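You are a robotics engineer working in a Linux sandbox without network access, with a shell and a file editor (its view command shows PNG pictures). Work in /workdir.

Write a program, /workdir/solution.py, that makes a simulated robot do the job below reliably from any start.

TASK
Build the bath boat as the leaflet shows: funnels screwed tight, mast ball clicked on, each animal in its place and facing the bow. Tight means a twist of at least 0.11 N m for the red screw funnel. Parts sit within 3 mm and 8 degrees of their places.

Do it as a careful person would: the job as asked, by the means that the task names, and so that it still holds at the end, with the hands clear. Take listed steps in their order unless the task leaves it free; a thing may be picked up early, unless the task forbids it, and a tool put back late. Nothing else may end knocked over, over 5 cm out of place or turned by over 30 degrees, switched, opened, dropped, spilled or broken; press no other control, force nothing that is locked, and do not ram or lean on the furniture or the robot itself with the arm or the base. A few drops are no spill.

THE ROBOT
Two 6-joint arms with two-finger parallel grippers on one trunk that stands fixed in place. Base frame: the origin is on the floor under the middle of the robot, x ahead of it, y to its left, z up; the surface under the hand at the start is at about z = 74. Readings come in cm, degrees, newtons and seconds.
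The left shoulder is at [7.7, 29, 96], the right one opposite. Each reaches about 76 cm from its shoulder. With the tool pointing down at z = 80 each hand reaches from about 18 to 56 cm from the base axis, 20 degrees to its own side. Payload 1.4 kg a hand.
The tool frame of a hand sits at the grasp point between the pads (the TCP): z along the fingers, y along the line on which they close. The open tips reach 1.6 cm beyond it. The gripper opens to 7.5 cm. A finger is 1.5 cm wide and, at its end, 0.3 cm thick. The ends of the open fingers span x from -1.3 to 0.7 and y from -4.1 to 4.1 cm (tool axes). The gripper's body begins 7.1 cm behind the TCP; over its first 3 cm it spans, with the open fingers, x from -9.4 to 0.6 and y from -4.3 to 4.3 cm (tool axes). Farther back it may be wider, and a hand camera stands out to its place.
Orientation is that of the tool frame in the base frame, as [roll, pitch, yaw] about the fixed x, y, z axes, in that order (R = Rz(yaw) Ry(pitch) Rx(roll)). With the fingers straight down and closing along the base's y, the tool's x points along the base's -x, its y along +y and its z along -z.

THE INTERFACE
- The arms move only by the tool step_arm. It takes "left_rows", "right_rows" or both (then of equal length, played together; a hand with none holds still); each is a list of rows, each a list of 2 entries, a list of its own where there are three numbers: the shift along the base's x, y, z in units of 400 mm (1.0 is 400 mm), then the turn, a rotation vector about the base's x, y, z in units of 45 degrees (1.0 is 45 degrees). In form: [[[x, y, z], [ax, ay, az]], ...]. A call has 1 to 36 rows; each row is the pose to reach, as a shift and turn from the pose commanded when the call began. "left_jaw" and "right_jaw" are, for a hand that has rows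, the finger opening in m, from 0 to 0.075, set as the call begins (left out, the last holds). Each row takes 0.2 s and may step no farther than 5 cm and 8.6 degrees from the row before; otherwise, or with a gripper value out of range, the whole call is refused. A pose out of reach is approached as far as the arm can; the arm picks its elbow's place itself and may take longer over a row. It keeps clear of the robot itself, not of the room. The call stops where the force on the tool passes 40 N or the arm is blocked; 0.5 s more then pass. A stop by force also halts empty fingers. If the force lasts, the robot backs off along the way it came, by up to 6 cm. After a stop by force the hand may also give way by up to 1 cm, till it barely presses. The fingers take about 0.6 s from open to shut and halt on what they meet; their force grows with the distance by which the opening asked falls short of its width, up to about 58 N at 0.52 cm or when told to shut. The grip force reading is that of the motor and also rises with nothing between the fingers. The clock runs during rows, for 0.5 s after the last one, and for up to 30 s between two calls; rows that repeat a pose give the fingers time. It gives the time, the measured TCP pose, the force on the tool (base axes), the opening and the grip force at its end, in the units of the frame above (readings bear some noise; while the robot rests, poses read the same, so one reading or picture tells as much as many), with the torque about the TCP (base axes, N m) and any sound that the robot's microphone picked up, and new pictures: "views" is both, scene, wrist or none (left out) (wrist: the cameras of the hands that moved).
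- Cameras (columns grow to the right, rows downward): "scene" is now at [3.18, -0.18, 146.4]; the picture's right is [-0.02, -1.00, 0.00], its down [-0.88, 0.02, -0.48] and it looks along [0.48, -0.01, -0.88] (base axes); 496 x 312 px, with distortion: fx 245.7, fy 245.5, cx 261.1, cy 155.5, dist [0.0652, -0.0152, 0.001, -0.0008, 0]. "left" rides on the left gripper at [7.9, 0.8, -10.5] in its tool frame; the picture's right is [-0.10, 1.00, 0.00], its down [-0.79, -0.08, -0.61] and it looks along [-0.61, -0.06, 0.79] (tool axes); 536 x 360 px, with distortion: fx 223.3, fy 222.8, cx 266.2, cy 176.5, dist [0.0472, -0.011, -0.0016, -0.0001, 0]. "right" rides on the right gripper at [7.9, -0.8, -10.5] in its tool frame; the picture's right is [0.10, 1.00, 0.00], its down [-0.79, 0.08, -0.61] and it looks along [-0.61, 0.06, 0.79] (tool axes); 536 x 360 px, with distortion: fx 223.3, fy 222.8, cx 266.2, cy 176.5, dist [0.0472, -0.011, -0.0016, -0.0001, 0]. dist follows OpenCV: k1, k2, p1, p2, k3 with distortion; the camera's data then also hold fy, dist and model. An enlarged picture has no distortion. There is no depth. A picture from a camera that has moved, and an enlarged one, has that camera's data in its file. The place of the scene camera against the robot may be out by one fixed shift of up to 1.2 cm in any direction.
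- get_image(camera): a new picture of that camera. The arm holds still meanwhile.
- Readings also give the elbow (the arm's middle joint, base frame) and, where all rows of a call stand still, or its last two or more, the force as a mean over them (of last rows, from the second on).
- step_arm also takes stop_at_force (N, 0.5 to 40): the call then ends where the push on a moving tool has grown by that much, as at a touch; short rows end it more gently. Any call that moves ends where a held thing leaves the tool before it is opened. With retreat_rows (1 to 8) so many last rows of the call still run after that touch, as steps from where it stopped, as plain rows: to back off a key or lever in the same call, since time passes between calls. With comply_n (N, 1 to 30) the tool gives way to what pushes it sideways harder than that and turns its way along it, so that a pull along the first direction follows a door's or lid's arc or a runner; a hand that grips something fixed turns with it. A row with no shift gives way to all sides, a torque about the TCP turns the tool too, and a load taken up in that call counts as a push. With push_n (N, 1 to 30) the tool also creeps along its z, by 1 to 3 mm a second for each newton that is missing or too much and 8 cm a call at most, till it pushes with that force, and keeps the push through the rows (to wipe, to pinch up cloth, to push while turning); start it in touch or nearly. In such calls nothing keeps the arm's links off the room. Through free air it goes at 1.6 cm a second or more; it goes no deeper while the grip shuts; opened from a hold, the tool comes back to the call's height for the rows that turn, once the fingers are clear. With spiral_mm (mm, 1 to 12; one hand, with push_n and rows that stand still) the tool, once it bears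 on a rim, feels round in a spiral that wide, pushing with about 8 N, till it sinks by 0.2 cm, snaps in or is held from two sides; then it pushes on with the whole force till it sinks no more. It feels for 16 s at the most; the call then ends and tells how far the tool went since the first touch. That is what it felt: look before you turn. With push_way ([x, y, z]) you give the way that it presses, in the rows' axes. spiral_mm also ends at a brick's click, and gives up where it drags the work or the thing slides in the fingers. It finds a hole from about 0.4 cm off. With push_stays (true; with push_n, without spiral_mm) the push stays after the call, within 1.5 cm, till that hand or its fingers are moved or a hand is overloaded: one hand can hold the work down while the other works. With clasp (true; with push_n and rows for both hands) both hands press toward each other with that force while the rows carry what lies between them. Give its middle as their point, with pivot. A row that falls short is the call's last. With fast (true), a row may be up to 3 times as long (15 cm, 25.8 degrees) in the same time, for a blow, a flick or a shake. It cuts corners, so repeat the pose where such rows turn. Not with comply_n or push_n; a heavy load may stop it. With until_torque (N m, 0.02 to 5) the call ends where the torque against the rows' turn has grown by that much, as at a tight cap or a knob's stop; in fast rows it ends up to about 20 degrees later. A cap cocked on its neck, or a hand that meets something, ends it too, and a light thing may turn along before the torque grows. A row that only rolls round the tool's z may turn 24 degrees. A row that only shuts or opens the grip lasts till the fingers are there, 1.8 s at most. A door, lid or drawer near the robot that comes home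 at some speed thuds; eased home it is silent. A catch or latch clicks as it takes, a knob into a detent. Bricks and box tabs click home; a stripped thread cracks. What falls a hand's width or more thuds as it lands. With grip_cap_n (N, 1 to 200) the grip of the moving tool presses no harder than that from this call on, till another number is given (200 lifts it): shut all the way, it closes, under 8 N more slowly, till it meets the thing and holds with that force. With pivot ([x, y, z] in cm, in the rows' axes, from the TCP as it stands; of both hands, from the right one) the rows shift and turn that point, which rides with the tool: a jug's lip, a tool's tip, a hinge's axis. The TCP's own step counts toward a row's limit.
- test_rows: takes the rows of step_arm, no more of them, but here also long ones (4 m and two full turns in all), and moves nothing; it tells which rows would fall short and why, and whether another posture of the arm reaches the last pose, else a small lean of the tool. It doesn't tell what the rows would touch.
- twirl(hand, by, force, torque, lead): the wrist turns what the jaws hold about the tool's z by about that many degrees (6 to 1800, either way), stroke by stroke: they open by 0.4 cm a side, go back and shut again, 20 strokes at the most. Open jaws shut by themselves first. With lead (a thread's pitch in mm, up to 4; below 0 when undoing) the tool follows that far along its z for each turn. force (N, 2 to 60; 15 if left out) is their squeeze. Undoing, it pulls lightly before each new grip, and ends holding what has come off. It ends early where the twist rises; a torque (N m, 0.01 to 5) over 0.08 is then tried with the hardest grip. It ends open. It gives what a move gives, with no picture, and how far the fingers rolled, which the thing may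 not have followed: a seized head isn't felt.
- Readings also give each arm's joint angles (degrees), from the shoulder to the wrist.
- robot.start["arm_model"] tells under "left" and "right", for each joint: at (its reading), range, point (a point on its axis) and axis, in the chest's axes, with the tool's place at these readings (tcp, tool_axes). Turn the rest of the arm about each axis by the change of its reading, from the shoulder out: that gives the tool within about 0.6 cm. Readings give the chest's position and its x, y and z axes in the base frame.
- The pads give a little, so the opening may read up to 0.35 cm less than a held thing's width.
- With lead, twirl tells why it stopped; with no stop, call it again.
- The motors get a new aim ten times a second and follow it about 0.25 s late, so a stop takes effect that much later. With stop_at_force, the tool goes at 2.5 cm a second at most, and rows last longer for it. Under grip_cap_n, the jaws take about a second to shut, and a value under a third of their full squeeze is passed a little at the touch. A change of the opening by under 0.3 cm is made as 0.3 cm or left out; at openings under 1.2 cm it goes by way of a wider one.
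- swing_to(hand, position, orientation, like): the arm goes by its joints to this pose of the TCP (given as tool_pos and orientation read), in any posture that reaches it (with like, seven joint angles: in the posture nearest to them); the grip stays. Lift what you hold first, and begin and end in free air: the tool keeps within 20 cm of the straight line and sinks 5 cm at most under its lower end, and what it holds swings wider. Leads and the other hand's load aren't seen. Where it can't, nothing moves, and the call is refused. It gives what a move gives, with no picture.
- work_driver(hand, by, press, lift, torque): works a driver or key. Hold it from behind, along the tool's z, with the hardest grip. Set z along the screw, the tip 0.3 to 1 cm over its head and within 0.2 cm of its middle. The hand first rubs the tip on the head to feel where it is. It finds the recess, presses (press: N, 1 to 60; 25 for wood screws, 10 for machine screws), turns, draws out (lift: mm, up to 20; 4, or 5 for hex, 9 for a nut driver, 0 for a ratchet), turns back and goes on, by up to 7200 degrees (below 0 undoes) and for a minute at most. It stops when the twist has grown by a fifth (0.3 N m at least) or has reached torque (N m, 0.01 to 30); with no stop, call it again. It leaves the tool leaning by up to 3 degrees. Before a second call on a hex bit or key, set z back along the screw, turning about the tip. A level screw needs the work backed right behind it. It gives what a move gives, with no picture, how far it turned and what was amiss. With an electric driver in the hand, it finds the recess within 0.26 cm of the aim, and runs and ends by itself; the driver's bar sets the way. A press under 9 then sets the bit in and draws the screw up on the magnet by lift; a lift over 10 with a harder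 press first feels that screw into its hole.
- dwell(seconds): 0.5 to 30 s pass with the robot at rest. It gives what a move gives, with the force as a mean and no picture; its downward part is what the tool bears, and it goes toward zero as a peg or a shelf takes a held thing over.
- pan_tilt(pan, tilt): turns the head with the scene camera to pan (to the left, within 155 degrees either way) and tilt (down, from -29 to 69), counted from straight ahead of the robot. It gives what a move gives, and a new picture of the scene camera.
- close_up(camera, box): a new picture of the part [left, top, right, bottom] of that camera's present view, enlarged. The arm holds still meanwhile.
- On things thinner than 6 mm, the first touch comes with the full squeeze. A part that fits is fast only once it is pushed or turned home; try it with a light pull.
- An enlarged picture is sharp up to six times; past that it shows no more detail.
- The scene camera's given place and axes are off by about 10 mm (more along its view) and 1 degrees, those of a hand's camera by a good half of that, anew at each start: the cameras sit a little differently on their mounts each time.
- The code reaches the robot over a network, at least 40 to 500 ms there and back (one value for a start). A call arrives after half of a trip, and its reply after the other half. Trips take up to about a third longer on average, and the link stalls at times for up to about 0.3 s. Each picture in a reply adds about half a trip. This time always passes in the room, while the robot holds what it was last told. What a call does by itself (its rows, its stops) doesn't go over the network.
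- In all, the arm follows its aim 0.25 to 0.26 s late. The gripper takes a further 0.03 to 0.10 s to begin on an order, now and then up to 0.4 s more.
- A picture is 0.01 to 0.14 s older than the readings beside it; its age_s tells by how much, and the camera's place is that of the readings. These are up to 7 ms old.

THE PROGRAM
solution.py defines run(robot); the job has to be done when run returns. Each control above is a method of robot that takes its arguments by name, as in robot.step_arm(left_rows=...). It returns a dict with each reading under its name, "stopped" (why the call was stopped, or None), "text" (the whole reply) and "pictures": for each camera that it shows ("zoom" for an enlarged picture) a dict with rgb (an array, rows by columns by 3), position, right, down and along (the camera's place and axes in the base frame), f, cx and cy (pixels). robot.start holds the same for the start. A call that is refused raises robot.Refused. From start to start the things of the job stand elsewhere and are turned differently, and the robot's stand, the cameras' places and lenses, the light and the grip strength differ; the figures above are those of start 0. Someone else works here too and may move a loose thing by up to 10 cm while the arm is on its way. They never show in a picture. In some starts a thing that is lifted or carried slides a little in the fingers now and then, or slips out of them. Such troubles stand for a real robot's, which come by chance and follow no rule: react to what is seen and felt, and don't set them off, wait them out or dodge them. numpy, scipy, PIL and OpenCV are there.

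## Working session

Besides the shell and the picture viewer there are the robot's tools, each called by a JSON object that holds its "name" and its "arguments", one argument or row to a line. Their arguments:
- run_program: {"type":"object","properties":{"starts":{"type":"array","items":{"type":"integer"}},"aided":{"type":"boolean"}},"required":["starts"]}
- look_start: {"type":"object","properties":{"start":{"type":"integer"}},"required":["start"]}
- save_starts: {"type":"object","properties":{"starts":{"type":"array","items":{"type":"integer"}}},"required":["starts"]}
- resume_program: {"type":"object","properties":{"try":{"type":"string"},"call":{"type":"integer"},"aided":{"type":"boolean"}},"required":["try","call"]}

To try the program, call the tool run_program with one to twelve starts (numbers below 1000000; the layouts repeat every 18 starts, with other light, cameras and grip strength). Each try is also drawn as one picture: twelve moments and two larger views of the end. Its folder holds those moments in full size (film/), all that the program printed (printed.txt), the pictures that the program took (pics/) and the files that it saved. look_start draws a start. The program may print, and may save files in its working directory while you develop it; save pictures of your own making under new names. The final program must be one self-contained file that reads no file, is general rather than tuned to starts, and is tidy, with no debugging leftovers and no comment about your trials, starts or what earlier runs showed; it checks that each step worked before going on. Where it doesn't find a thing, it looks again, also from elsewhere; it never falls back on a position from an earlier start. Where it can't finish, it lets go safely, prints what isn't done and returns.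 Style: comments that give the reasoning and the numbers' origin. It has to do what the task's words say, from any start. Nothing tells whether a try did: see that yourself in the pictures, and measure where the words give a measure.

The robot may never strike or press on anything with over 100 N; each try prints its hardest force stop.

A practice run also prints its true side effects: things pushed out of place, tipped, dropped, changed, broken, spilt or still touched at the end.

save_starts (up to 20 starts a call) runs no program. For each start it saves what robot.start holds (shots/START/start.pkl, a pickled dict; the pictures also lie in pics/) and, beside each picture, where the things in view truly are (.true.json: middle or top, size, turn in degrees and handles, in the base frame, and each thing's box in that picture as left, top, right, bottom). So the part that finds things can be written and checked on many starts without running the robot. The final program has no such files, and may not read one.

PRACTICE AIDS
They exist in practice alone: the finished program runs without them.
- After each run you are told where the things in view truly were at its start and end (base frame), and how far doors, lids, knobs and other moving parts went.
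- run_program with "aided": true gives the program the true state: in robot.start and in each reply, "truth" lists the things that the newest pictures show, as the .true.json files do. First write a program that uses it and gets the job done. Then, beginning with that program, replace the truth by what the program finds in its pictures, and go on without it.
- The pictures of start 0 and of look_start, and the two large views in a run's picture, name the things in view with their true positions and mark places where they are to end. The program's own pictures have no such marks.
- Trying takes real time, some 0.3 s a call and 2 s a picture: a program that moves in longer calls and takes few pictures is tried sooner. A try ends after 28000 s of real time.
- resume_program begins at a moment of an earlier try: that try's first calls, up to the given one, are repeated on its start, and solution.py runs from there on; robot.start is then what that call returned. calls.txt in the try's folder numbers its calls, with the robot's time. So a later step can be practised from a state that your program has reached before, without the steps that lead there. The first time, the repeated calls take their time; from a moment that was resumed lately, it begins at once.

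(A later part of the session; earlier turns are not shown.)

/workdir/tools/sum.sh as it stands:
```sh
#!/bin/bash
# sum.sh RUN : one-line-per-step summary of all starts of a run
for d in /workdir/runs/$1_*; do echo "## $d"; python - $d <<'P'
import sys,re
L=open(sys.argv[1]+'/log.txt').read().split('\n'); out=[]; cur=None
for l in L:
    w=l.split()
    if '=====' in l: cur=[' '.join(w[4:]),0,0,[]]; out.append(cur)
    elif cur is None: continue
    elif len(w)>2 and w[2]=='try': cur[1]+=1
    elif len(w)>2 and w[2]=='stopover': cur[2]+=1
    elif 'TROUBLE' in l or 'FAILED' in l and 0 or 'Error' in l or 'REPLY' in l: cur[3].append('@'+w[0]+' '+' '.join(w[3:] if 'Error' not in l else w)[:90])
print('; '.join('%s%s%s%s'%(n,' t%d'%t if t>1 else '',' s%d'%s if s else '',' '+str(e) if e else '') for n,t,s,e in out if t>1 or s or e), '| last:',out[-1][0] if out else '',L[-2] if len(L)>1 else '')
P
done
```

```bash
cd /workdir; cat src/45_arm.py src/50_room.py src/55_bench.py
```

```text
# --------------------------------------------------------------------------
# One arm: where its hand truly is, and how to move it against its friction
# --------------------------------------------------------------------------

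class Trouble(Exception):
    """A move didn't go as planned; the step it belongs to looks again and starts over."""


class Stopped(Trouble):
    """The robot ended a call early."""


class Arm:
    # A sliding joint trails its command by this much (measured in slow back-and-forth moves).
    BAND = np.radians([0.3, 0.58, 0.4, 0.48, 0.53, 0.45])
    # Ways to back up with shoulder, elbow and wrist so that each turns far enough to slide.
    BACKINGS = np.radians(list(itertools.product(np.arange(-3, -0.9, 0.1), np.arange(-3, -0.5, 0.15),
                                                 np.arange(0.8, 5, 0.15))))
    # The joints' stiffness in N m per rad, from how far they give under a push.
    STIFFNESS = np.array([80.0, 80, 80, 10, 10, 10])
    USUAL_GRAVITY = np.array([0, 8, 5.5, 0.2, 0, 0])
    # What calibration finds: six joint offsets, the sag of shoulder and elbow per N m, and the
    # shift (cm) and tilt of the arm's foot. Their usual values, and how far they may be off.
    USUAL_ERRORS = np.radians([0] * 6 + [0.05, 0.05] + [0] * 5)
    ERROR_SPREAD = np.concatenate([np.radians([0.5, 0.5, 0.5, 3, 3, 3, 0.03, 0.04]), (1.2, 0.5, 0.4), (0.01, 0.01)])

    def __init__(self, robot, side):
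        start = robot.start
        self.robot, self.side, self.sign = robot, side, 1 if side == 'left' else -1
        self.linkage = Linkage(start['arm_model'][side], np.array(start['chest position']))
        self.errors = self.USUAL_ERRORS.copy()
        self.drift = np.zeros(6)      # what the last look added to the hand's pose, good nearby
        self.drift_at = np.zeros(3)
        self.bias = np.zeros(6)       # added to commands: shift in base axes, turn in tool axes
        self.free_bias = np.zeros(6)  # the same without a load
        self.hand = Frame(np.eye(4), shape=hand_shape())
        self.fingers = [Frame(np.eye(4), self.hand, shape=finger_shape(s)) for s in (1, -1)]
        self.forearm = Frame(np.eye(4), shape=Shape().prism(circle(4.5, n=8), -3, 28, 'any'))
        self.held = self.load_doubt = self.load_support = self.load_width = self.taken_at = None
        self.take_readings(start)
        self.aim, self.target = self.linkage.forward(self.q), self.q.copy()
        self.nominal_mount = inverse(self.aim) @ camera_pose(start['pictures'][side])
        self.camera = Frame(self.nominal_mount, self.hand)

    # ---- the hand's true pose ----

    def error_terms(self, q):
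        """How the offsets and the sag tell on the six joints."""
        load = self.linkage.gravity(q) - self.USUAL_GRAVITY
        return np.column_stack([np.eye(6), np.diag(load)[:, 1:3]])

    def footing(self):
        base = self.linkage.base
        return pose(base + self.errors[8:11], rotation((*self.errors[11:], 0))) @ pose(-base)

    def modelled(self, q):
        return self.footing() @ self.linkage.forward(q + self.error_terms(q) @ self.errors[:8])

    def jacobian(self, q, point=None):
        """The linkage's, for the true arm and a true point."""
        return self.linkage.jacobian(q + self.errors[:6], point if point is None else point - self.errors[8:11])

    def error_jacobian(self, q, point):
        """How each calibrated error moves a point that rides with the hand."""
        tilts = np.vstack([np.cross(np.eye(3)[:2], point - self.linkage.base).T, np.eye(3)[:, :2]])
        return np.column_stack([self.jacobian(q, point) @ self.error_terms(q), np.eye(6)[:, :3], tilts])

    def posture(self, T):
        """Joint readings at which the hand truly is at T."""
        near = length(T[:3, 3] - self.drift_at) < 14
        q = self.linkage.backward(inverse(self.footing()) @ (nudged(T, -self.drift) if near else T))
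        return q - self.error_terms(q) @ self.errors[:8]

    def postures(self, poses):
        """The same for many poses, without the small terms."""
        return self.linkage.backward(inverse(self.footing()) @ poses) - self.errors[:6]

    def take_readings(self, reply):
        roll, pitch, yaw = reply[self.side + '_orientation']
        self.q = self.linkage.backward(
            pose(reply[self.side + '_tool_pos'], about('z', yaw) @ about('y', pitch) @ about('x', roll)))
        self.opening = reply[self.side + '_grip_width']
        self.twist = reply[self.side + '_wrist_torque'][2]
        self.force = np.array(reply[self.side + '_force'])
        self.update_frames()

    def update_frames(self):
        T = self.modelled(self.q)
        if length(T[:3, 3] - self.drift_at) > 14:
            self.drift = np.zeros(6)
        self.hand.local = nudged(T, self.drift)
        for finger, side in zip(self.fingers, (1, -1)):
            finger.local = pose((0, side * self.opening / 2, 0))
        _, elbow, wrist, _ = self.linkage.joints(self.q)
        self.forearm.local = pose(elbow, turns(2, self.q[0]) @ turns(1, self.q[1] + self.q[2]))

    def keep_drift(self):
        """Remember where a fit has put the hand."""
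        self.drift = difference(self.hand.local, self.modelled(self.q))
        self.drift_at = self.hand.local[:3, 3].copy()

    # ---- motion ----

    def send(self, commands, **options):
        """Play joint commands, one a row."""
        poses = [self.aim]
        for T in self.linkage.forward(np.clip(commands, Linkage.LOW - 0.05, Linkage.HIGH + 0.05)):
            T = pose(T[:3, 3] + self.bias[:3], T[:3, :3] @ rotation(self.bias[3:]))
            last, d = poses[-1], difference(T, poses[-1])
            n = int(max(length(d[:3]) / 4.8, math.degrees(length(d[3:])) / 8.3)) + 1   # a row's limits
            poses += [between(last, T, (k + 1) / n) for k in range(n)]
        poses = poses[1:]
        while poses:
            moves = [difference(T, self.aim) for T in poses[:36]]
            moves = list(itertools.takewhile(lambda d: length(d[3:]) < 2.8, moves))
            rows = [[list(d[:3] / 40), list(np.degrees(d[3:]) / 45)] for d in moves]
            reply = self.robot.step_arm(**{self.side + '_rows': rows}, **options)
            self.aim, poses = poses[len(rows) - 1], poses[len(rows):]
            self.take_readings(reply)
            if reply['stopped'] or any('out of reach' in key for key in reply):
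                self.resume_from_readings()
                raise Stopped(f"the {self.side} arm stopped short ({reply['stopped'] or 'out of reach'})")
        return reply

    def resume_from_readings(self):
        """After a stop the robot's own aim is about where the arm stands."""
        self.aim = self.linkage.forward(self.q)
        self.settle()

    def bearing(self, force):
        """What the joints' commands need on top for the TCP to bear straight down with that
        force (N). Simply aiming below the work would also push it sideways."""
        return -force / 100 * self.jacobian(self.q)[2] / self.STIFFNESS

    def follow(self, postures, force=0.0, **options):
        """Go through postures, each joint led by its friction band while it has to move."""
        postures = np.array(postures)
        steps = np.diff(np.vstack([self.target, postures]), axis=0)
        moving = np.abs(steps).sum(0) > math.radians(0.2)
        reply = self.send(postures + np.sign(steps) * moving * self.BAND + self.bearing(force), **options)
        self.target = postures[-1]
        return reply

    def travel(self, corners, pace=3.0, **options):
        """Go by the joints through these postures, easing in and out, at pace cm a row at most."""
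        corners = np.array([self.target] + list(corners))
        places = self.linkage.forward(corners)[:, :3, 3]
        spans = np.maximum(np.linalg.norm(np.diff(places, axis=0), axis=1) / pace,
                           np.degrees(np.abs(np.diff(corners, axis=0))).max(1) / (2 * pace)) + 1e-6
        marks = np.concatenate([[0], np.cumsum(spans)])
        t = np.arange(1, int(marks[-1]) + 5)
        speed = np.minimum(1, np.minimum(t, t[::-1]) / 4)
        at = np.cumsum(speed) / speed.sum() * marks[-1]
        self.follow(np.column_stack([np.interp(at, marks, column) for column in corners.T]), **options)

    def slide(self, T, pace=0.6, **options):
        """A straight line to the true pose T, at pace cm a row."""
        A, B = self.linkage.forward(self.target), self.linkage.forward(self.posture(T))
        d = difference(B, A)
        n = int(max(length(d[:3]), math.degrees(length(d[3:])) / 4) / pace) + 2
        self.follow([self.linkage.backward(between(A, B, (k + 1) / n)) for k in range(n)], **options)

    def stroke(self, T, rise=1.2, free=True, tip=None):
        """Arrive exactly. From rest the joints break loose by half a degree at a time, but a
        short brisk stroke in which every joint slides ends within about 0.4 mm each time. So
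        the hand backs up by rise and comes down again, while azimuth and wrist move against
        each other so that the tip keeps to its line. In free air the miss is learnt."""
        q = self.posture(T)
        J = turns(2, -q[0]) @ self.jacobian(q, tip)[:3]   # outward, sideways and upward
        out, _, up = J[:, 1:4] @ self.BACKINGS.T
        back = np.radians([0.45, 0, 0, 0, 0, 1])
        back[1:4] = self.BACKINGS[np.argmin((out / 0.05) ** 2 + ((up - rise) / 0.15) ** 2
                                            + (self.BACKINGS.sum(1) / 0.03) ** 2)]
        back[4] = np.clip(-(J[1] @ back) / J[1, 4], -0.03, 0.03)
        lead = np.sign(back) * self.BAND
        top = q + back
        self.send([(self.target + top) / 2 + lead, top + lead, top + lead]
                  + [q + back * share - lead for share in (0.8, 0.6, 0.4, 0.2, 0)])
        self.target = q
        miss = difference(self.linkage.forward(q), self.linkage.forward(self.q))
        trace('stroke', self, miss, np.degrees(self.q - q).round(1), np.degrees(back).round(1))
        if free:
            gain = np.where(np.abs(miss) > [0.15] * 3 + [0.01] * 3, 0.9, 0.5)
            miss = np.clip(miss * gain, -1.5, 1.5)
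            self.bias += np.concatenate([miss[:3], miss[3:] @ self.hand.T[:3, :3]])
        return length(miss[:3])

    def bear(self, forces):
        """Bears down where the hand stands, with one force a row."""
        return self.send([self.target + self.bearing(force) for force in forces])

    def settle(self):
        """Take the place where the arm stands as its target, so that it no longer presses."""
        self.target = self.q.copy()

    def set_jaws(self, opening, rows=4, **options):
        """Open or shut (cm) without moving; the joints' commands go to the middle of their bands."""
        options[self.side + '_jaw'] = float(np.clip(opening, 0, 7.5)) / 100
        return self.send([self.target] * rows, **options)
# --------------------------------------------------------------------------
# Keeping clear. The arm is a set of spheres. Everything else is a set of columns that rise
# from the table, so a pose that is clear can also be left straight upward.
# A column is a row of x, y, cos and sin of its yaw, top, half length, half width, corner radius.
# --------------------------------------------------------------------------

# The robot's own crossbar and the feet of its arms.
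ROBOT_COLUMNS = np.array([(4, 0, 1, 0, 92, 9.5, 38, 0), (6, 30, 1, 0, 103, 5.5, 5.5, 5.5),
                          (6, -30, 1, 0, 103, 5.5, 5.5, 5.5)], np.float32)


def hand_spheres():
    """Rows of x, y, z, radius and finger (1, -1, or 0 for the rest), with the fingers shut.
    The body's and the camera's spheres are half a centimetre oversize."""
    rows = []
    for z, count in ((1.42, 2), (0.9, 3), (0.3, 3), (-0.5, 3), (-1.4, 4), (-2.5, 4), (-3.9, 4), (-5.6, 4)):
        back, front, inner, outer = [np.interp(z, FINGER[:, 0], column) for column in FINGER.T[1:]]
        thick = max((outer - inner) / 2, 0.16)
        for x, r in zip(np.linspace(front - thick, back + 0.2, count), np.linspace(thick, 0.2, count)):
            rows += [(x, side * (inner + r), z, r, side) for side in (1, -1)]
    rows += [(x, y, -8.7, 2.0, 0) for x in (-7.9, -5.5, -3.2, -0.9) for y in (-3.2, -1.1, 1.1, 3.2)]
    rows += [(-4.4, 0, z, r, 0) for z, r in ((-13, 3.9), (-18, 4.5), (-24, 5))]
    rows += [(x, 0, z, 1.5, 0) for x, z in ((1, -12.7), (3.3, -12.2), (5.6, -11.7))]
    rows += [(8.3, y, -12, 1.8, 0) for y in (0.9, -0.9)] + [(7.6, 0, -10.6, 1, 0)]
    return np.array(rows, np.float32)


HAND = hand_spheres()


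def part_columns(part):
    T = part.T
    if lean_of(T) > 15:
        points = part.points()
        middle = (points.min(0) + points.max(0)) / 2
        r = np.linalg.norm(points[:, :2] - middle[:2], axis=1).max()
        return np.array([(middle[0], middle[1], 1, 0, points[:, 2].max(), r, r, r)], np.float32)
    blocks = part.kind.blocks
    tops = apply(T, blocks[:, [0, 1, 3]])
    return np.column_stack([tops[:, :2], np.tile(unit(T[:2, 0]), (len(blocks), 1)), tops[:, 2],
                            blocks[:, 4:]]).astype(np.float32)


def hand_middles(T, opening):
    """The middles of the hand's spheres at many poses: poses x spheres x 3."""
    local = HAND[:, :3] + np.zeros((len(T), 1, 3))
    local[..., 1] += np.reshape(opening, (-1, 1)) * HAND[:, 4] / 2
    return local @ T[:, :3, :3].transpose(0, 2, 1) + T[:, None, :3, 3]


def arm_spheres(arm, q, opening, load=None):
    """Middles and radii of the hand, the forearm and a held part, at many postures."""
    true = q + arm.errors[:6]
    T, joints = arm.footing() @ arm.linkage.forward(true), apply(arm.footing(), arm.linkage.joints(true))
    forearm = joints[:, 2:3] + np.array([0.25, 0.5, 0.75])[:, None] * (joints[:, 1:2] - joints[:, 2:3])
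    middles, radii = [hand_middles(T, opening), forearm], [HAND[:, 3], [5, 5, 5]]
    if load is not None:
        middles.append(apply(load.local, load.kind.points) @ T[:, :3, :3].transpose(0, 2, 1) + T[:, None, :3, 3])
        radii.append(np.full(len(load.kind.points), 0.1))
    return np.concatenate(middles, 1).astype(np.float32), np.concatenate(radii).astype(np.float32)


def arm_columns(arm):
    """The other arm as an obstacle."""
    middles, radii = arm_spheres(arm, arm.q[None], arm.opening)
    large = radii > 1.4
    r = radii[large] + 1
    columns = np.column_stack([middles[0, large, :2], r * 0 + 1, r * 0, middles[0, large, 2] + r, r, r, r])
    return np.vstack([columns, (*arm.hand.T[:2, 3], 1, 0, arm.hand.T[2, 3] + 3, 4, 4, 4)]).astype(np.float32)


def clearance(middles, radii, columns, horizon=3.0):
    """For each posture the least distance (cm) to a column, up to the horizon."""
    least = np.full(len(middles), horizon, np.float32)
    low, high = (middles - radii[:, None]).min(0), (middles + radii[:, None]).max(0)
    for x, y, c, s, top, long, wide, corner in columns:
        extent = math.hypot(long, wide) + horizon
        near = np.flatnonzero((low[:, 0] < x + extent) & (high[:, 0] > x - extent) & (low[:, 1] < y + extent)
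                              & (high[:, 1] > y - extent) & (low[:, 2] < top + horizon))
        if len(near):
            dx, dy, dz = (middles[:, near] - np.float32([x, y, top])).transpose(2, 0, 1)
            u, v = np.abs(c * dx + s * dy) - (long - corner), np.abs(c * dy - s * dx) - (wide - corner)
            side = np.hypot(np.maximum(u, 0), np.maximum(v, 0)) + np.minimum(np.maximum(u, v), 0) - corner
            d = np.hypot(np.maximum(side, 0), np.maximum(dz, 0)) + np.minimum(np.maximum(side, dz), 0)
            least = np.minimum(least, (d - radii[near]).min(1))
    return least


def over_table(middles, radii):
    return (middles[..., 2] - radii).min(1) - TABLE


def lifted(arm, q, rise):
    """The posture that much higher; at the edge of the reach it draws in as it rises."""
    linkage = arm.linkage
    poses = np.tile(raised(linkage.forward(q), rise), (100, 1, 1))
    poses[:, :3, 3] -= np.outer(np.arange(100) * 0.15, turns(2, q[0])[:, 0])
    options = linkage.backward(poses)
    bent = options[:, 2] > min(q[2] - 1e-3, math.radians(18))
    return np.clip(options[bent.argmax() if bent.any() else -1], np.minimum(linkage.LOW, q), np.maximum(linkage.HIGH, q))


def route(arm, goal, columns, wanted=2.5):
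    """Corners of a way to the goal: up, across by the joints, and down. The lowest way that
    keeps the wanted distance (cm) is taken."""

    def room(a, b, n):
        middles, radii = arm_spheres(arm, np.linspace(a, b, n), arm.opening, arm.held)
        return np.minimum(clearance(middles, radii, columns, wanted + 1), over_table(middles, radii))

    def climbs(q):
        """Postures above an end; on the way up nothing may come nearer than it is there."""
        found, least = [(0, q)], min(room(q, q, 1)[0], wanted / 2) - 0.35
        for rise in (2, 4, 7, 10, 13, 16, 20, 24):
            top = lifted(arm, q, rise)
            if room(found[-1][1], top, 4).min() < least:
                break
            found.append((rise, top))
        return found

    ups, downs = climbs(arm.target), climbs(goal)
    best = (-np.inf, None)
    for i, k in sorted(np.ndindex(len(ups), len(downs)), key=lambda pair: ups[pair[0]][0] + downs[pair[1]][0]):
        spare = room(ups[i][1], downs[k][1], 36).min()
        if spare > best[0] + 0.1:
            best = spare, [top for _, top in ups[1:i + 1] + downs[k::-1]]
        if spare >= wanted:
            break
    if best[0] < 0.4:
        raise Trouble(f'the {arm.side} arm has no clear way')
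    return best[1]
# --------------------------------------------------------------------------
# The workplace: arms, cameras and parts, and how they are measured against each other
# --------------------------------------------------------------------------

PLAY = np.radians([0.12, 0.08, 0.08, 0.12, 0.15, 0.15])   # of each joint, left over after calibration


class Bench:
    def __init__(self, robot):
        self.robot = robot
        self.arms = [Arm(robot, 'left'), Arm(robot, 'right')]
        for arm in self.arms:
            arm.eye = Eye(robot, arm.side, arm.camera, robot.start['pictures'][arm.side])
        self.kinds = all_kinds()
        self.parts = [Part(name, self.kinds[name]) for name in list(self.kinds) + ['funnel', 'buoy']]
        self.hull, self.deck = self.parts[:2]
        self.walls = np.zeros((0, 8), np.float32)
        self.head = self.first_seen = None
        self.front = None   # the table reaches at least this near, since parts stood there

    def other(self, arm):
        return self.arms[arm is self.arms[0]]

    def arm_things(self):
        return [thing for arm in self.arms for thing in [arm.hand, arm.forearm] + arm.fingers]

    def scenery(self):
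        return self.arm_things() + [part for part in self.parts if part.known]

    def columns(self, arm, without=(), other_arm=True):
        """Everything that is in this arm's way."""
        parts = [part for part in self.parts if part.known and part is not arm.held and part not in without]
        return np.vstack([ROBOT_COLUMNS, self.walls] + [part_columns(part) for part in parts]
                         + ([arm_columns(self.other(arm))] if other_arm else []))

    def go(self, arm, q, wanted=2.5):
        if np.abs(q - arm.target).max() > 1e-3:
            arm.travel(route(arm, q, self.columns(arm), wanted), 2.2 if arm.held else 3.2)

    def park(self, arm):
        """Beside the table's near corner, where the arm hides nothing."""
        self.go(arm, arm.linkage.backward(hand_pose((22, 46 * arm.sign, 98), 45 * arm.sign, 15)))

    def hand_doubt(self, arm, scale=1.0):
        J = arm.jacobian(arm.q) * PLAY
        return scale ** 2 * (J @ J.T + spread(0.03, 0.05))

    def survey(self):
        """Look over the table with the head's camera for all parts whose places aren't known."""
        self.walls = survey(self.head, self.parts, self.arm_things()).walls(self.scenery())

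    # ---- calibration ----

    def set_up(self):
        """The hands are centimetres from where they are read, and the cameras sit askew. All of
        that is measured first, with the deck and the hull as landmarks."""
        for arm in self.arms:
            self.park(arm)
        data = self.robot.pan_tilt(pan=0, tilt=55)['pictures']['scene']
        self.head = Eye(self.robot, 'scene', Frame(camera_pose(data)), data)
        self.survey()
        if not (self.hull.known and self.deck.known):
            raise Trouble("the hull or the deck isn't to be seen")
        self.first_seen = [self.deck.local, self.hull.local]
        sightings = []
        for arm in self.arms:
            for number, q in enumerate(self.viewpoints(arm)):
                self.go(arm, q, 4)
                arm.stroke(arm.modelled(q))
                if number == 0:
                    self.find_mount(arm)
                sightings += self.sight_landmarks(arm, first=not any(s[0] is arm for s in sightings))
                self.adjust(sightings)
            self.park(arm)
        if min(sum(s[0] is arm for s in sightings) for arm in self.arms) < 3:
            raise Trouble("a hand's camera didn't recognise the deck")
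        self.align_head()
        self.survey()
        self.front = min(part.points()[:, 0].min() for part in self.parts if part.known and not part.kind.grey)

    def viewpoints(self, arm, count=7):
        """Postures, as unlike as may be, with the deck or the hull in the part of the picture
        that the fingers leave free."""
        random = np.random.default_rng(0)
        columns = self.columns(arm)
        found = []
        for number in range(1500):
            landmark = self.deck if number % 3 else self.hull
            camera = hand_pose((0, 0, 0), arm.sign * random.uniform(-140, 50), random.uniform(-5, 45)) \
                @ pose(R=about('x', random.uniform(-15, 15))) @ arm.nominal_mount
            sight = camera[:3, :3] @ unit(np.array([0, -0.27, 1]))
            camera[:3, 3] = apply(landmark.T, landmark.kind.middle) - sight * random.uniform(22, 30)
            q = arm.linkage.backward(camera @ inverse(arm.nominal_mount))
            if arm.linkage.margin(q) > 6 and q[2] > 0.45 and sight[2] < -0.7:
                found.append((q, landmark is self.deck))
        q = np.array([entry[0] for entry in found])
        middles, radii = arm_spheres(arm, q, 7.5)
        clear = (clearance(middles, radii, columns, 6) > 5) & (over_table(middles, radii) > 9)
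        of_deck = np.array([entry[1] for entry in found])[clear]
        q = q[clear]
        weights = np.array([2, 2, 1.5, 0.7, 0.7, 0.5])
        chosen = [q[of_deck][np.argmin(np.abs(q[of_deck] - np.median(q[of_deck], 0)) @ weights)]]
        while len(chosen) < count:
            chosen.append(q[np.argmax(np.min([np.linalg.norm((q - c) * weights, axis=1) for c in chosen], 0))])
        return chosen[:1] + sorted(chosen[1:], key=lambda posture: posture[5])

    def find_mount(self, arm):
        """Where the camera sits on the hand, from the outlines of the hand's own fingers."""
        views = []
        for opening in (2.0, 7.5):
            arm.set_jaws(opening, 5)
            fingers = [Frame(finger.local, shape=finger.shape) for finger in arm.fingers]
            views.append((arm.eye.whole(), arm.eye.zoom([apply(arm.hand.T, (-1, y, 0)) for y in (-5, 5)]), fingers))
        body = Frame(np.eye(4), shape=arm.hand.shape)
        mount = Frame(arm.nominal_mount)
        for whole, close, _ in views:
            whole.frame = close.frame = mount
        best = None
        for start in (0, -0.6, 0.6):   # along the fingers the fit has false minima
            mount.local = shifted(arm.nominal_mount, (0, 0, start))
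            Fit({mount: spread(0.6, 0.01)}, [(view[:1], view[2], [body]) for view in views], (1.3, 1, 0.7, 0.45, 0.3))
            fit = Fit({mount: spread(0.3, 0.3)}, [(view[:2], view[2], [body]) for view in views], (0.2, 0.1, 0.05))
            support = np.mean([fit.support(finger)[0] for view in views for finger in view[2]])
            trace('mount', arm, fit, mount, support)
            if best is None or support > best[0]:
                best = support, mount.local
        arm.camera.local = best[1]

    def sight_landmarks(self, arm, first):
        """The deck's and the hull's poses in the hand's axes, with their doubts."""
        picture, scenery, landmarks = arm.eye.whole(), self.scenery(), [self.deck, self.hull]
        if first:
            truth = self.deck.local
            results = seek(picture, self.deck, scenery, 6, range(-12, 13, 3), 0.25)
            if not results:
                return []
            arm.hand.local = truth @ inverse(results[0][1]) @ arm.hand.local
            Fit({arm.hand: spread(1, 4)}, [([picture], landmarks[:1], scenery)], (2.6, 1.8, 1.1, 0.7))
        else:
            Fit({arm.hand: self.hand_doubt(arm, 4)}, [([picture], landmarks, scenery)], (1.6, 0.9))
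        seen = []
        for landmark in landmarks:
            probe, others = Frame(landmark.T, shape=landmark.shape), [it for it in scenery if it is not landmark]
            fit = Fit({probe: spread(1, 3)}, [([picture], [probe], others)], (0.9, 0.45, 0.2), 400)
            support, count = fit.support(probe)
            trace('landmark', arm, fit, landmark, support, count)
            if support > 0.55 and count > 120:
                seen.append((landmark, inverse(arm.hand.T) @ probe.T, fit.doubt(probe) * 2 + spread(0.01, 0.03)))
        return [(arm, arm.q, seen)] if seen else []

    def adjust(self, sightings):
        """Least squares for both arms' errors and the places of the two landmarks."""
        landmarks, flat, m = [self.deck, self.hull], [0, 1, 5], len(Arm.ERROR_SPREAD)
        prior = np.concatenate([Arm.ERROR_SPREAD] * 2 + [(1.2, 1.2, 0.015)] * 2)
        for _ in range(4):
            now = np.concatenate([arm.errors - Arm.USUAL_ERRORS for arm in self.arms]
                                 + [difference(a.local, b)[flat] for a, b in zip(landmarks, self.first_seen)])
            H, g, misses = np.diag(prior ** -2.0), -now / prior ** 2, []
            for arm, q, seen in sightings:
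                hand, n = arm.modelled(q), 6 * len(seen)
                r, J, C = np.zeros(n), np.zeros((n, len(prior))), np.zeros((n, n))
                columns = m * self.arms.index(arm) + np.arange(m)
                for k, (landmark, relative, doubt) in enumerate(seen):
                    rows, T = slice(6 * k, 6 * k + 6), hand @ relative
                    r[rows], C[rows, rows] = difference(landmark.T, T), doubt
                    J[rows, columns] = arm.error_jacobian(q, T[:3, 3])
                    J[rows, 2 * m + 3 * landmarks.index(landmark) + np.arange(3)] = -np.eye(6)[:, flat]
                play = J[:, columns[:6]] * PLAY
                W = np.linalg.inv(C + play @ play.T)
                misses.append(r @ W @ r / n)
                W /= 1 + misses[-1] / 4   # a bad sighting counts less
                H, g = H + J.T @ W @ J, g + J.T @ W @ r
            step = np.linalg.solve(H, g)
            for arm, change in zip(self.arms, step[:2 * m].reshape(2, m)):
                arm.errors = arm.errors + change
            for landmark, change in zip(landmarks, step[2 * m:].reshape(2, 3)):
                landmark.local = nudged(landmark.local, np.eye(6)[:, flat] @ change)
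        for arm in self.arms:
            arm.update_frames()
        trace('adjust', self, misses)

    def align_head(self):
        """Fit the head's camera to the landmarks, and put the other parts where it then sees them."""
        camera, landmarks = self.head.frame, [self.deck, self.hull]
        loose = [part for part in self.parts if part.known and part not in landmarks]
        pixels = [self.head.lens.project(part.T[:3, 3]) for part in loose]
        before = camera.local
        camera.local = self.deck.local @ inverse(self.first_seen[0]) @ camera.local
        picture = self.head.zoom(np.vstack([part.points() for part in landmarks]), 2)
        fit = Fit({camera: spread(1, 1)}, [([picture], landmarks, self.scenery())], (1.4, 0.7, 0.3, 0.2), 500)
        for part, pixel in zip(loose, pixels):
            part.local = pose(self.head.lens.on_plane(pixel, TABLE), part.local[:3, :3])
        trace('head', self, fit, before)
```

```bash
cd /workdir; cat src/60_planner.py src/30_linkage.py src/dev.py src/x_job.py; tools/sum.sh 025
```

```text
# --------------------------------------------------------------------------
# Choosing the arm and the grip
# --------------------------------------------------------------------------

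SPARE = 0.7     # room (cm) beside each finger on the way to a part
RELEASE = 0.45  # and when it is let go
SWEEP = 180     # degrees of one screwing stroke


class Seat:
    """Where a part goes: a pose on its support (None: the table), and the height over that
    pose at which it first meets what it goes into or over, with its point (in its own axes) that does. It is let go when it has fall (cm) still to go."""

    def __init__(self, support, local, entry=0.0, point=(0, 0, 0), fall=0.0):
        self.support, self.local, self.entry, self.fall = support, local, entry, fall
        self.point = np.array(point, float)

    @property
    def T(self):
        return self.local if self.support is None else self.support.T @ self.local


def drop_bad_grips(kind):
    """Keeps the grips in which the open hand touches neither the table nor the part itself.
    A hand that is only a little too low is raised."""
    lowest = (hand_middles(kind.grips, kind.widths)[..., 2] - HAND[:, 3]).min(1)
    for poses in (kind.approaches, kind.grips):
        poses[:, 2, 3] += np.clip(0.08 - lowest, 0, None)
    middles = hand_middles(kind.approaches, kind.widths + 2 * RELEASE)
    good = (clearance(middles, HAND[:, 3], part_columns(Part('', kind))) > 0) & (lowest > -0.2)
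    for name in ('approaches', 'grips', 'widths', 'costs'):
        setattr(kind, name, getattr(kind, name)[good])


def posture_costs(arm, poses, openings, columns, rise):
    """What speaks against each hand pose (inf: it can't be taken). The hand must also get
    to rise (cm) above it."""
    q, above = arm.postures(poses), poses.copy()
    above[..., 2, 3] += rise
    above = arm.postures(above)
    margin = np.minimum(arm.linkage.margin(q), arm.linkage.margin(above))
    costs, good = np.full(margin.shape, np.inf), margin > 0
    if good.any():
        room = clearance(*arm_spheres(arm, q[good], np.broadcast_to(openings, good.shape)[good]), columns, 1.5)
        # A nearly straight elbow is imprecise, and so is a wrist bent far to the side.
        costs[good] = (np.where(room < 0.12, np.inf, 2.5 * (1.5 - room) ** 2) + np.maximum(0, 1 - margin[good] / 8)
                       + np.maximum(0, 35 - np.degrees(above[good, 2])) / 8 + q[good, 4] ** 2
                       + 0.1 * q[good, 5] ** 2)
    return costs


class Planner(Bench):
    def __init__(self, robot):
        super().__init__(robot)
        for kind in self.kinds.values():
            drop_bad_grips(kind)

    def free_arms(self):
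        return [arm for arm in self.arms if arm.held is None]

    def holder(self, part):
        return next((arm for arm in self.arms if arm.held is part), None)

    def obstacles(self, arm, part):
        """The other arm counts only while it holds something else; otherwise it can make way."""
        return self.columns(arm, [part], self.other(arm).held not in (None, part))

    def pick_costs(self, arm, part, T):
        """A table of costs: the turns that leave the part as it is, by its grips."""
        kind = part.kind
        return kind.costs + posture_costs(arm, T @ kind.turns[:, None] @ kind.approaches,
                                          np.minimum(kind.widths + 2 * SPARE, 7.5), self.obstacles(arm, part), 0)

    def place_costs(self, arm, part, seat, anew=False):
        """The same for letting go. A part that is held has just the one grip, unless it is taken anew."""
        kind = part.kind
        grips, widths = kind.grips, kind.widths
        if part is arm.held and not anew:
            grips, widths = inverse(part.local)[None], arm.opening + 0.2
        costs = posture_costs(arm, raised(seat.T, seat.fall) @ kind.turns[:, None] @ grips,
                              np.minimum(widths + 2 * RELEASE, 7.5), self.obstacles(arm, part), seat.entry + 1 - seat.fall)
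        if seat.support is None:
            return costs
        if part.name == 'funnel':   # from there the hand has to turn clockwise
            costs = np.mean([np.roll(costs, k, 0) for k in range(SWEEP // ROUND + 1)], 0)
        # A slanting hand sees the seat edge on, and its wrist gives way when it has to press.
        slant = np.degrees(np.arccos(np.clip(-grips[:, 2, 2], -1, 1)))
        return costs + (np.maximum(slant - (10 if part.name == 'ball' else 20), 0) / (4 if part.name == 'ball' else 8)) ** 2

    def best_grip(self, part, seat, arms):
        """Cost, arm, and the numbers of the turn and of the grip that suit both ends."""
        options = []
        for arm in arms:
            costs = self.pick_costs(arm, part, part.T) + (self.place_costs(arm, part, seat).min(0) if seat else 0)
            options.append((costs.min(), arm, *np.unravel_index(costs.argmin(), costs.shape)))
        return min(options, key=lambda option: option[0])

    def free_places(self, part, xs, ys, yaws, without=()):
        """Poses on the table where the part could stand, and its distances from the others."""
        poses = np.array([upright(x, y, TABLE, yaw) for x in xs for y in ys for yaw in yaws])
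        points = part.kind.points[part.kind.points[:, 2] < 6]
        points = (points @ poses[:, :3, :3].transpose(0, 2, 1) + poses[:, None, :3, 3]).astype(np.float32)
        columns = self.columns(self.arms[0], [part, *without], False)
        room = clearance(points, np.zeros(points.shape[1], np.float32), columns, 5)
        overhang = np.maximum(self.front - points[:, :, 0].min(1), 0)
        good = (room > 1) & (overhang <= part.kind.radius / 6)
        return poses[good], room[good]

    def stopover(self, part, seat):
        """Where to put a part down and take it anew if no one grip suits both ends, and the cost."""
        kind, holder = part.kind, self.holder(part)
        yaws = [0] if kind.symmetry == ROUND else range(0, kind.symmetry, 15)
        poses, room = self.free_places(part, np.arange(self.front, 57, 2.5), np.arange(-42, 43, 3.0), yaws)
        arms = self.free_arms() + ([holder] if holder else [])
        first = {holder: 0} if holder else {arm: self.pick_costs(arm, part, part.T).min(0) for arm in arms}
        last = {arm: self.place_costs(arm, part, seat, anew=True).min(0) for arm in arms}
        best, tried = (np.inf, None), 0
        for k in np.argsort(np.random.default_rng(0).uniform(0, 2, len(poses)) - room):
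            stop = Seat(None, poses[k])
            cost = min((costs + self.place_costs(arm, part, stop)).min() for arm, costs in first.items())
            cost += 0.1 * (5 - room[k]) ** 2
            if cost < best[0]:
                cost += min((costs + self.pick_costs(arm, part, stop.T)).min() for arm, costs in last.items())
                best = min(best, (cost, stop), key=lambda option: option[0])
            tried += 1
            if tried > 60 and best[0] < 4 + tried / 30 or tried > 600:
                break
        return best

    def building_site(self):
        """Where the deck lay, or close by: broadside on, with the stern to the left, and near
        enough for the hands to come down straight on the mast's top and on the far socket."""
        x, y = self.first_seen[0][:2, 3]
        poses, room = self.free_places(self.hull, x + np.arange(-6, 12), y + np.arange(-12, 13, 1.5),
                                       (-102, -96, -90, -84, -78), [self.deck])
        if not len(poses):
            raise Trouble('there is no room to build the boat')
        costs = (0.3 * np.abs(poses[:, 0, 3] - 34) + 0.12 * np.abs(poses[:, 1, 3] + 3) + 2 * np.abs(poses[:, 0, 0])
                 + 0.35 * np.maximum(3.5 - room, 0) ** 2)
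        return Seat(None, poses[costs.argmin()])

    def seat(self, part):
        hull, deck = self.hull, self.deck
        placed = {other.name: other for other in self.parts if other.done}
        second = part.name in placed
        animal, _, piece = part.name.partition(' ')
        if piece == 'body':
            return Seat(deck, upright(*SOCKETS[animal], DECK_TOP - SOCKET_DEPTH), SOCKET_DEPTH)
        if piece == 'head':
            body = placed[animal + ' body']
            return Seat(body, pose((0, 0, body.kind.height - PEG)), PEG)
        if part.name == 'mast':
            return Seat(deck, pose((MAST_X, 0, DECK_TOP - SOCKET_DEPTH)), SOCKET_DEPTH)
        if part.name in ('buoy', 'pennant', 'ball'):
            z = {'buoy': 1.6 + 1.2 * second, 'pennant': 8.5, 'ball': 11.65}[part.name]
            return Seat(placed['mast'], pose((0, 0, z)), 12.7 - z)
        if part.name == 'ballast':
            return Seat(hull, pose((1.5, 0, 0.45)), 0.8)
        if part.name == 'wheel':
            return Seat(hull, pose((-16.8, 0, 1.06)), 1.72, (0, 0, 2.11), 0.8)
        x, z = {'deck': (0, 4.5), 'cabin': (-7.5, 4.5 + DECK_TOP), 'roof': (-7.5, 8.5 + DECK_TOP),
                'funnel': (POSTS[not second], 9.5 + DECK_TOP)}[part.name]
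        return Seat(hull, pose((x, 0, z)), 12.3 - z, (-7.5 if part is deck else 0, 0, 0))
# --------------------------------------------------------------------------
# Arm kinematics
# --------------------------------------------------------------------------

def turns(axis, angles):
    """Rotation matrices about one coordinate axis for an array of angles (rad)."""
    c, s = np.cos(angles), np.sin(angles)
    R = np.zeros(np.shape(angles) + (3, 3))
    i, j = (axis + 1) % 3, (axis + 2) % 3
    R[..., axis, axis], R[..., i, i], R[..., j, j], R[..., i, j], R[..., j, i] = 1, c, c, -s, s
    return R


class Linkage:
    """Closed-form kinematics, for whole arrays of poses. The joints (rad) are: azimuth, three
    pitches (0 is straight on), the wrist's sideways bend and its roll."""

    # The model's ranges with a margin for the joints' sag; the elbow stays off its stretch.
    LOW = np.radians([-135, -60, 10, -70, -80, -114])
    HIGH = np.radians([135, 112, 150, 98, 80, 114])

    def __init__(self, model, chest):
        base, shoulder, _, elbow, wrist, bend, roll = np.array(model['point']) + chest
        roll_axis = unit(np.array(model['axis'][6]))
        centre = roll + roll_axis * ((bend - roll) @ roll_axis)
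        self.base = np.array([base[0], base[1], shoulder[2]])
        self.offset = length(shoulder - self.base)
        self.links = np.array([length(elbow - shoulder), length(wrist - elbow), length(centre - wrist)])
        self.tcp = np.array(model['tool_axes']) @ (np.array(model['tcp']) + chest - centre)

    def joints(self, q):
        """Places of the shoulder, the elbow, the wrist's pitch joint and the wrist's centre."""
        pitch = np.cumsum(q[..., 1:4], -1)
        zero = np.zeros(q.shape[:-1] + (1,))
        out = self.offset + np.concatenate([zero, np.cumsum(self.links * np.sin(pitch), -1)], -1)
        up = np.concatenate([zero, np.cumsum(self.links * np.cos(pitch), -1)], -1)
        return self.base + np.stack([out * np.cos(q[..., :1]), out * np.sin(q[..., :1]), up], -1)

    def forward(self, q):
        R = turns(2, q[..., 0]) @ turns(1, q[..., 1:4].sum(-1)) @ turns(0, q[..., 4]) @ turns(2, q[..., 5])
        T = np.zeros(q.shape[:-1] + (4, 4))
        T[..., :3, :3], T[..., :3, 3], T[..., 3, 3] = R, self.joints(q)[..., 3, :] + R @ self.tcp, 1
        return T

    def backward(self, T):
        """Elbow-up joints; beyond the reach the elbow comes out straight, which is out of range."""
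        centre = T[..., :3, 3] - T[..., :3, :3] @ self.tcp - self.base
        azimuth = np.arctan2(centre[..., 1], centre[..., 0])
        M = turns(2, -azimuth) @ T[..., :3, :3]
        pitch = np.arctan2(M[..., 0, 2], M[..., 2, 2]) % (2 * np.pi)
        upper, fore, short = self.links
        out = np.hypot(centre[..., 0], centre[..., 1]) - self.offset - short * np.sin(pitch)
        up = centre[..., 2] - short * np.cos(pitch)
        elbow = np.arccos(np.clip((out ** 2 + up ** 2 - upper ** 2 - fore ** 2) / (2 * upper * fore), -1, 1))
        shoulder = np.arctan2(out, up) - np.arctan2(fore * np.sin(elbow), upper + fore * np.cos(elbow))
        return np.stack([azimuth, shoulder, elbow, pitch - shoulder - elbow,
                         -np.arcsin(np.clip(M[..., 1, 2], -1, 1)), np.arctan2(M[..., 1, 0], M[..., 1, 1])], -1)

    def margin(self, q):
        """Degrees to the nearest joint limit; below zero the posture can't be taken."""
        return np.degrees(np.minimum(q - self.LOW, self.HIGH - q).min(-1))

    def axes(self, q):
        """A point on each joint's axis, and its direction."""
        shoulder, elbow, wrist, centre = self.joints(q)
        plane = turns(2, q[0])
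        across = plane[:, 1]
        pitched = plane @ turns(1, q[1:4].sum())
        return (np.array([self.base, shoulder, elbow, wrist, centre, centre]),
                np.array([(0, 0, 1), across, across, across, pitched[:, 0], (pitched @ turns(0, q[4]))[:, 2]]))

    def jacobian(self, q, point=None):
        """Shift of a point that rides with the hand (the TCP if none is given), and turn."""
        point = self.forward(q)[:3, 3] if point is None else point
        places, ways = self.axes(q)
        return np.vstack([np.cross(ways, point - places).T, ways.T])

    def gravity(self, q):
        """Torque of the arm's own weight on each joint (N m), from rough masses: it only
        gives the form of the sag, whose size is measured."""
        places, ways = self.axes(q)
        masses = [(1.3, (places[1] + places[2]) / 2), (0.9, (places[2] + places[3]) / 2), (0.45, places[3]),
                  (0.4, places[4]), (0.9, places[5] + 5 * ways[5])]
        torque = np.zeros(6)
        for last, (mass, at) in enumerate(masses, 2):
            lever = at - places[:last]
            torque[:last] += 0.0981 * mass * (lever[:, 0] * ways[:last, 1] - lever[:, 1] * ways[:last, 0])
        return torque

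# ---- development hooks (not part of the final program) ----
import sys, os, pickle, json, time
sys.path.insert(0,'/workdir/tools')
np.set_printoptions(precision=2,suppress=True,linewidth=200)
DEV=json.load(open('/workdir/dev.json')) if os.path.exists('/workdir/dev.json') else {}
class Counted:
    def __init__(s,robot): s.robot=robot; s.start=robot.start; s.n=0; s.last=robot.start; s.t=0
    def __getattr__(s,name):
        if name.startswith('__'): raise AttributeError(name)
        f=getattr(s.robot,name)
        if not callable(f) or isinstance(f,type): return f
        def call(**k):
            r=f(**k); s.n+=1; s.t=r.get('t',s.t)
            if 'left_tool_pos' in r: s.last=r
            text=r.get('text','')
            for line in text.split('\n'):
                if any(w in line.lower() for w in('sound','heard','click','thud','crack','reach')): log('  REPLY',line[:200])
            if r.get('stopped'): log('  STOPPED',r['stopped'])
            return r
        return call
ROBOT=[None]; LOG=[None]
def log(*a): print('%4d %4.0f'%(ROBOT[0].n,ROBOT[0].t),*a,file=LOG[0],flush=True)
def overlay(fit,name):
    ims=[]
    for pic in dict.fromkeys(o.picture for o in fit.outlines):
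        im=(255*(np.clip(pic.rgb,0,255)/255)**.7).astype(np.uint8)
        for o in fit.outlines:
            if o.picture is not pic: continue
            px=pic.project(apply(o.thing.T,o.points)); ok=(abs(o.residuals()[0])<2.5*o.tolerance())&(o.weight>.2)
            for (u,v),k in zip(px+.5,ok): u,v=int(u),int(v); im[max(v-1,0):max(v+1,0),max(u-1,0):max(u+1,0)]=(0,255,0) if k else (255,0,255)
        ims.append(np.pad(im,((0,max(0,360-im.shape[0])),(0,0),(0,0))))
    os.makedirs('fits',exist_ok=True)
    if ims: cv2.imwrite('fits/%04d_%s.jpg'%(ROBOT[0].n,name.replace(' ','_')),np.hstack(ims)[...,::-1],[1,92])
def P(T): return '%s y%.1f l%.1f'%(T[:3,3],yaw_of(T),lean_of(T))
def D(d): return '%s %s'%(d[:3],np.degrees(d[3:]).round(1))
def trace(what,*a):
    if what=='survey':
        c,parts,plan=a; log('survey','; '.join('%s %.2f'%(p.name,m) for p in parts for m,n,T,_ in c if T is p.local and m<.7),'MISSING',[p.name for p in parts if not p.known])
    elif what=='mount': arm,fit,m,s=a; log('mount',arm.side,D(difference(m.local,arm.nominal_mount)),'%.2f'%s); overlay(fit,'mount%.2f'%s)
    elif what=='landmark': arm,fit,l,s,c=a; s<.6 and c>100 and (log('landmark',arm.side,l.name,'%.2f %d'%(s,c)),overlay(fit,l.name))
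    elif what=='share': (a[1]<.6*a[2] or a[1]<.3) and log('share',a[0].name,'%.2f was %.2f'%a[1:])
    elif what=='adjust': a[0].misses=a[1]
    elif what=='head': b,fit,T=a; log('adjust',np.array(b.misses).round(1),*[x.errors*([57.3]*8+[1]*3+[57.3]*2) for x in b.arms]); log('head',D(difference(b.head.frame.T,T)),'%.2f %.2f'%(fit.support(b.deck)[0],fit.support(b.hull)[0])); overlay(fit,'head'); check(b)
    else:
        out=[]
        for x in a:
            if isinstance(x,Fit): overlay(x,what)
            elif isinstance(x,Part): out.append(x.name)
            elif isinstance(x,Arm): out.append(x.side)
            elif isinstance(x,np.ndarray) and x.shape==(4,4): out.append(P(x))
            elif isinstance(x,np.ndarray) and x.shape==(6,) and abs(x[3:]).max()<.6 and not (x==x.round(1)).all(): out.append(D(x))
            elif isinstance(x,(float,np.floating)): out.append('%.2f'%x)
            else: out.append(str(x))
        log(what,*out)
def check(b):
    n=int(os.getcwd().split('start')[-1].split('_')[0])
    if n>17: return
    NAMES={'blue boat hull':'hull','steel ballast bar':'ballast','red paddle wheel':'wheel','cream boat deck':'deck','white boat cabin':'cabin','green cabin roof':'roof','brown boat mast':'mast','striped lifebuoy':'buoy','yellow pennant':'pennant','red screw funnel':'funnel','red mast ball':'ball'}
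    OFFS={'hull':-2.25,'pennant':-1.35,'fox head':.5,'giraffe head':.4,'lion head':.15}; out=[]
    for t in json.load(open(f'/workdir/shots/{n}/pics/000_scene.true.json'))['things']:
        k=NAMES.get(t['name'],t['name']); T=upright(*t['centre'][:2],74,t['yaw'])@pose((-OFFS.get(k,0),0,0))
        e=sorted([p.T[:2,3]-T[:2,3] for p in b.parts if p.name==k and p.known],key=length)
        if e: out.append('%s %s'%(k,(e[0]*10).round().astype(int)))
    log('check mm',' '.join(out))
def state(B,step=0):
    fr=lambda f:None if f is None else ('part',B.parts.index(f)) if f in B.parts else ('hand',[a.hand for a in B.arms].index(f))
    st=dict(step=step,n=ROBOT[0].n,start=B.start0,head=B.head_data,headT=B.head.frame.local,
      B={k:v for k,v in B.__dict__.items() if isinstance(v,(np.ndarray,float,int,np.floating)) or k=='first_seen'},
      arms=[{**{k:v for k,v in a.__dict__.items() if isinstance(v,(np.ndarray,float,np.floating,bool))},'camera':a.camera.local,'held':fr(a.held)} for a in B.arms],
      parts=[{**{k:v for k,v in p.__dict__.items() if k not in('kind','shape','parent')},'parent':fr(p.parent)} for p in B.parts])
    return st
def checkpoint(B,step): pickle.dump(state(B,step),open('ck%02d.pkl'%step,'wb')); log('CHECKPOINT',step,'call',ROBOT[0].n)
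SNAPS=[]
def snapped(name):
    f=getattr(Builder,name)
    def g(B,*a,**k):
        if SNAPS is not None and hasattr(B,'head_data'):
            st=state(B); st.pop('start'); st.pop('head'); st['what']=name; st['kw']=k
            st['args']=[('arm',B.arms.index(x)) if isinstance(x,Arm) else ('part',B.parts.index(x)) if isinstance(x,Part) else ('seat',None if x.support is None else B.parts.index(x.support),x.local,x.entry,x.point,x.fall) if isinstance(x,Seat) else ('val',x) for x in a]
            with open('snaps.pkl','ab') as out: pickle.dump(st,out)
        return f(B,*a,**k)
    setattr(Builder,name,g)
if 'OFFLINE' not in os.environ:
    for _n in('refind','measure','confirm','check_load','check_table'): snapped(_n)
def restore(robot):
    r=robot.robot
    if r.start['t']<0.5:
        B=Builder(robot); B.start0=dict(r.start); orig=robot.robot.pan_tilt
        class Tap:
            def __getattr__(s,n):
                if n!='pan_tilt': return getattr(r,n)
                def f(**k): x=orig(**k); B.head_data=x['pictures']['scene']; return x
                return f
        robot.robot=Tap(); return B,0
    st=pickle.load(open('/workdir/'+DEV['resume'],'rb')); robot.start=st['start']; robot.n=st['n']; B=Builder(robot); B.start0=st['start']; B.head_data=st['head']
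    fr=lambda f:None if f is None else B.parts[f[1]] if f[0]=='part' else B.arms[f[1]].hand
    B.__dict__.update(st['B']); B.head=Eye(robot,'scene',Frame(st['headT']),st['head'])
    for a,s in zip(B.arms,st['arms']): a.camera.local=s.pop('camera'); a.held=fr(s.pop('held')); a.__dict__.update(s); a.update_frames()
    for p,s in zip(B.parts,st['parts']): p.parent=fr(s.pop('parent')); p.__dict__.update(s)
    return B,st['step']
_run=run
def run(robot):
    ROBOT[0]=Counted(robot); LOG[0]=open('log.txt','w'); t=time.time()
    try: _run(ROBOT[0])
    except Exception:
        import traceback; log(traceback.format_exc()); print(traceback.format_exc().strip().split("\n")[-1][:150])
    log('end, real %.0f s'%(time.time()-t))
def run(robot):
    B,step=restore(robot)
    steps=[lambda:B.set_up(),lambda:B.persist(B.bring_hull)]+[lambda n=n:B.persist(lambda:B.install(n)) for n in ORDER]
    names=['setup','hull']+ORDER
    for k in range(step,DEV.get('until',99)):
        if k>=len(steps): break
        log('=====',k,names[k])
        if names[k] in DEV.get('skip',[]): continue
        try: steps[k]()
        except (Trouble,KeyError) as e:
            log('FAILED',names[k],e)
            if k in (0,1,4) or any(a.held for a in B.arms): raise
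            B.parts=[p for p in B.parts if p.known]
        checkpoint(B,k+1)
## /workdir/runs/025_start19
deck ['@160 the right arm stopped short (stopped in row 7 (right hand): the held thing left the tool; ']; roof ['@226 something has been moved']; mast ['@262 something has been moved']; ball t4 s1 ['@373 the left arm stopped short (stopped in row 3 (left hand): the arm was blocked; the command', '@376 something has been moved', '@422 heard: snap']; lion body t3 s1 ["@512 the lion body isn't seated"]; lion head s1; fox head t3 | last: fox head  694  969 end, real 904 s
## /workdir/runs/025_start23
cabin ["@205 the cabin isn't in the fingers"]; pennant t2; ball ['@372 heard: snap', "@381 the ball isn't seated", "@396 the ball isn't in the fingers", "@405 the ball isn't to be seen", "@409 the ball isn't to be seen"]; giraffe body t2 s1; giraffe head s1; lion head ['@588 the fingers missed the lion head', "@595 the lion head isn't where it was", '@602 the lion head is out of reach', '@604 the lion head is out of reach'] | last: fox head  633 1055 end, real 895 s
## /workdir/runs/025_start24
hull s1 ['@111 the right arm stopped short (stopped in row 5 (right hand): the held thing left the tool; ', '@133 the hull is out of reach']; roof t5; ball ['@389 heard: snap']; lion body ["@457 the lion body isn't where it was put", "@464 the lion body isn't to be seen", "@468 the lion body isn't to be seen", "@472 the lion body isn't to be seen"]; fox body s1; fox head s1 | last: fox head  610  885 end, real 800 s
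## /workdir/runs/025_start26
deck t2; ball t3 ['@330 heard: snap']; lion body t5 s1; fox body t3 ["@470 the fox body isn't seated"]; lion head s1 | last: fox head  614  910 end, real 840 s
## /workdir/runs/025_start28
pennant s1; ball s2 ['@332 the left arm has no clear way', '@379 heard: snap']; lion body s1 ["@469 the lion body isn't where it was put", "@476 the lion body isn't to be seen", "@480 the lion body isn't to be seen", "@484 the lion body isn't to be seen"] | last: fox head  572  910 end, real 796 s
## /workdir/runs/025_start32
cabin ['@179 something has been moved']; mast t4; ball ['@352 heard: snap']; lion body t2; lion head s1; fox head t2 s1 | last: fox head  596 1006 end, real 900 s
```

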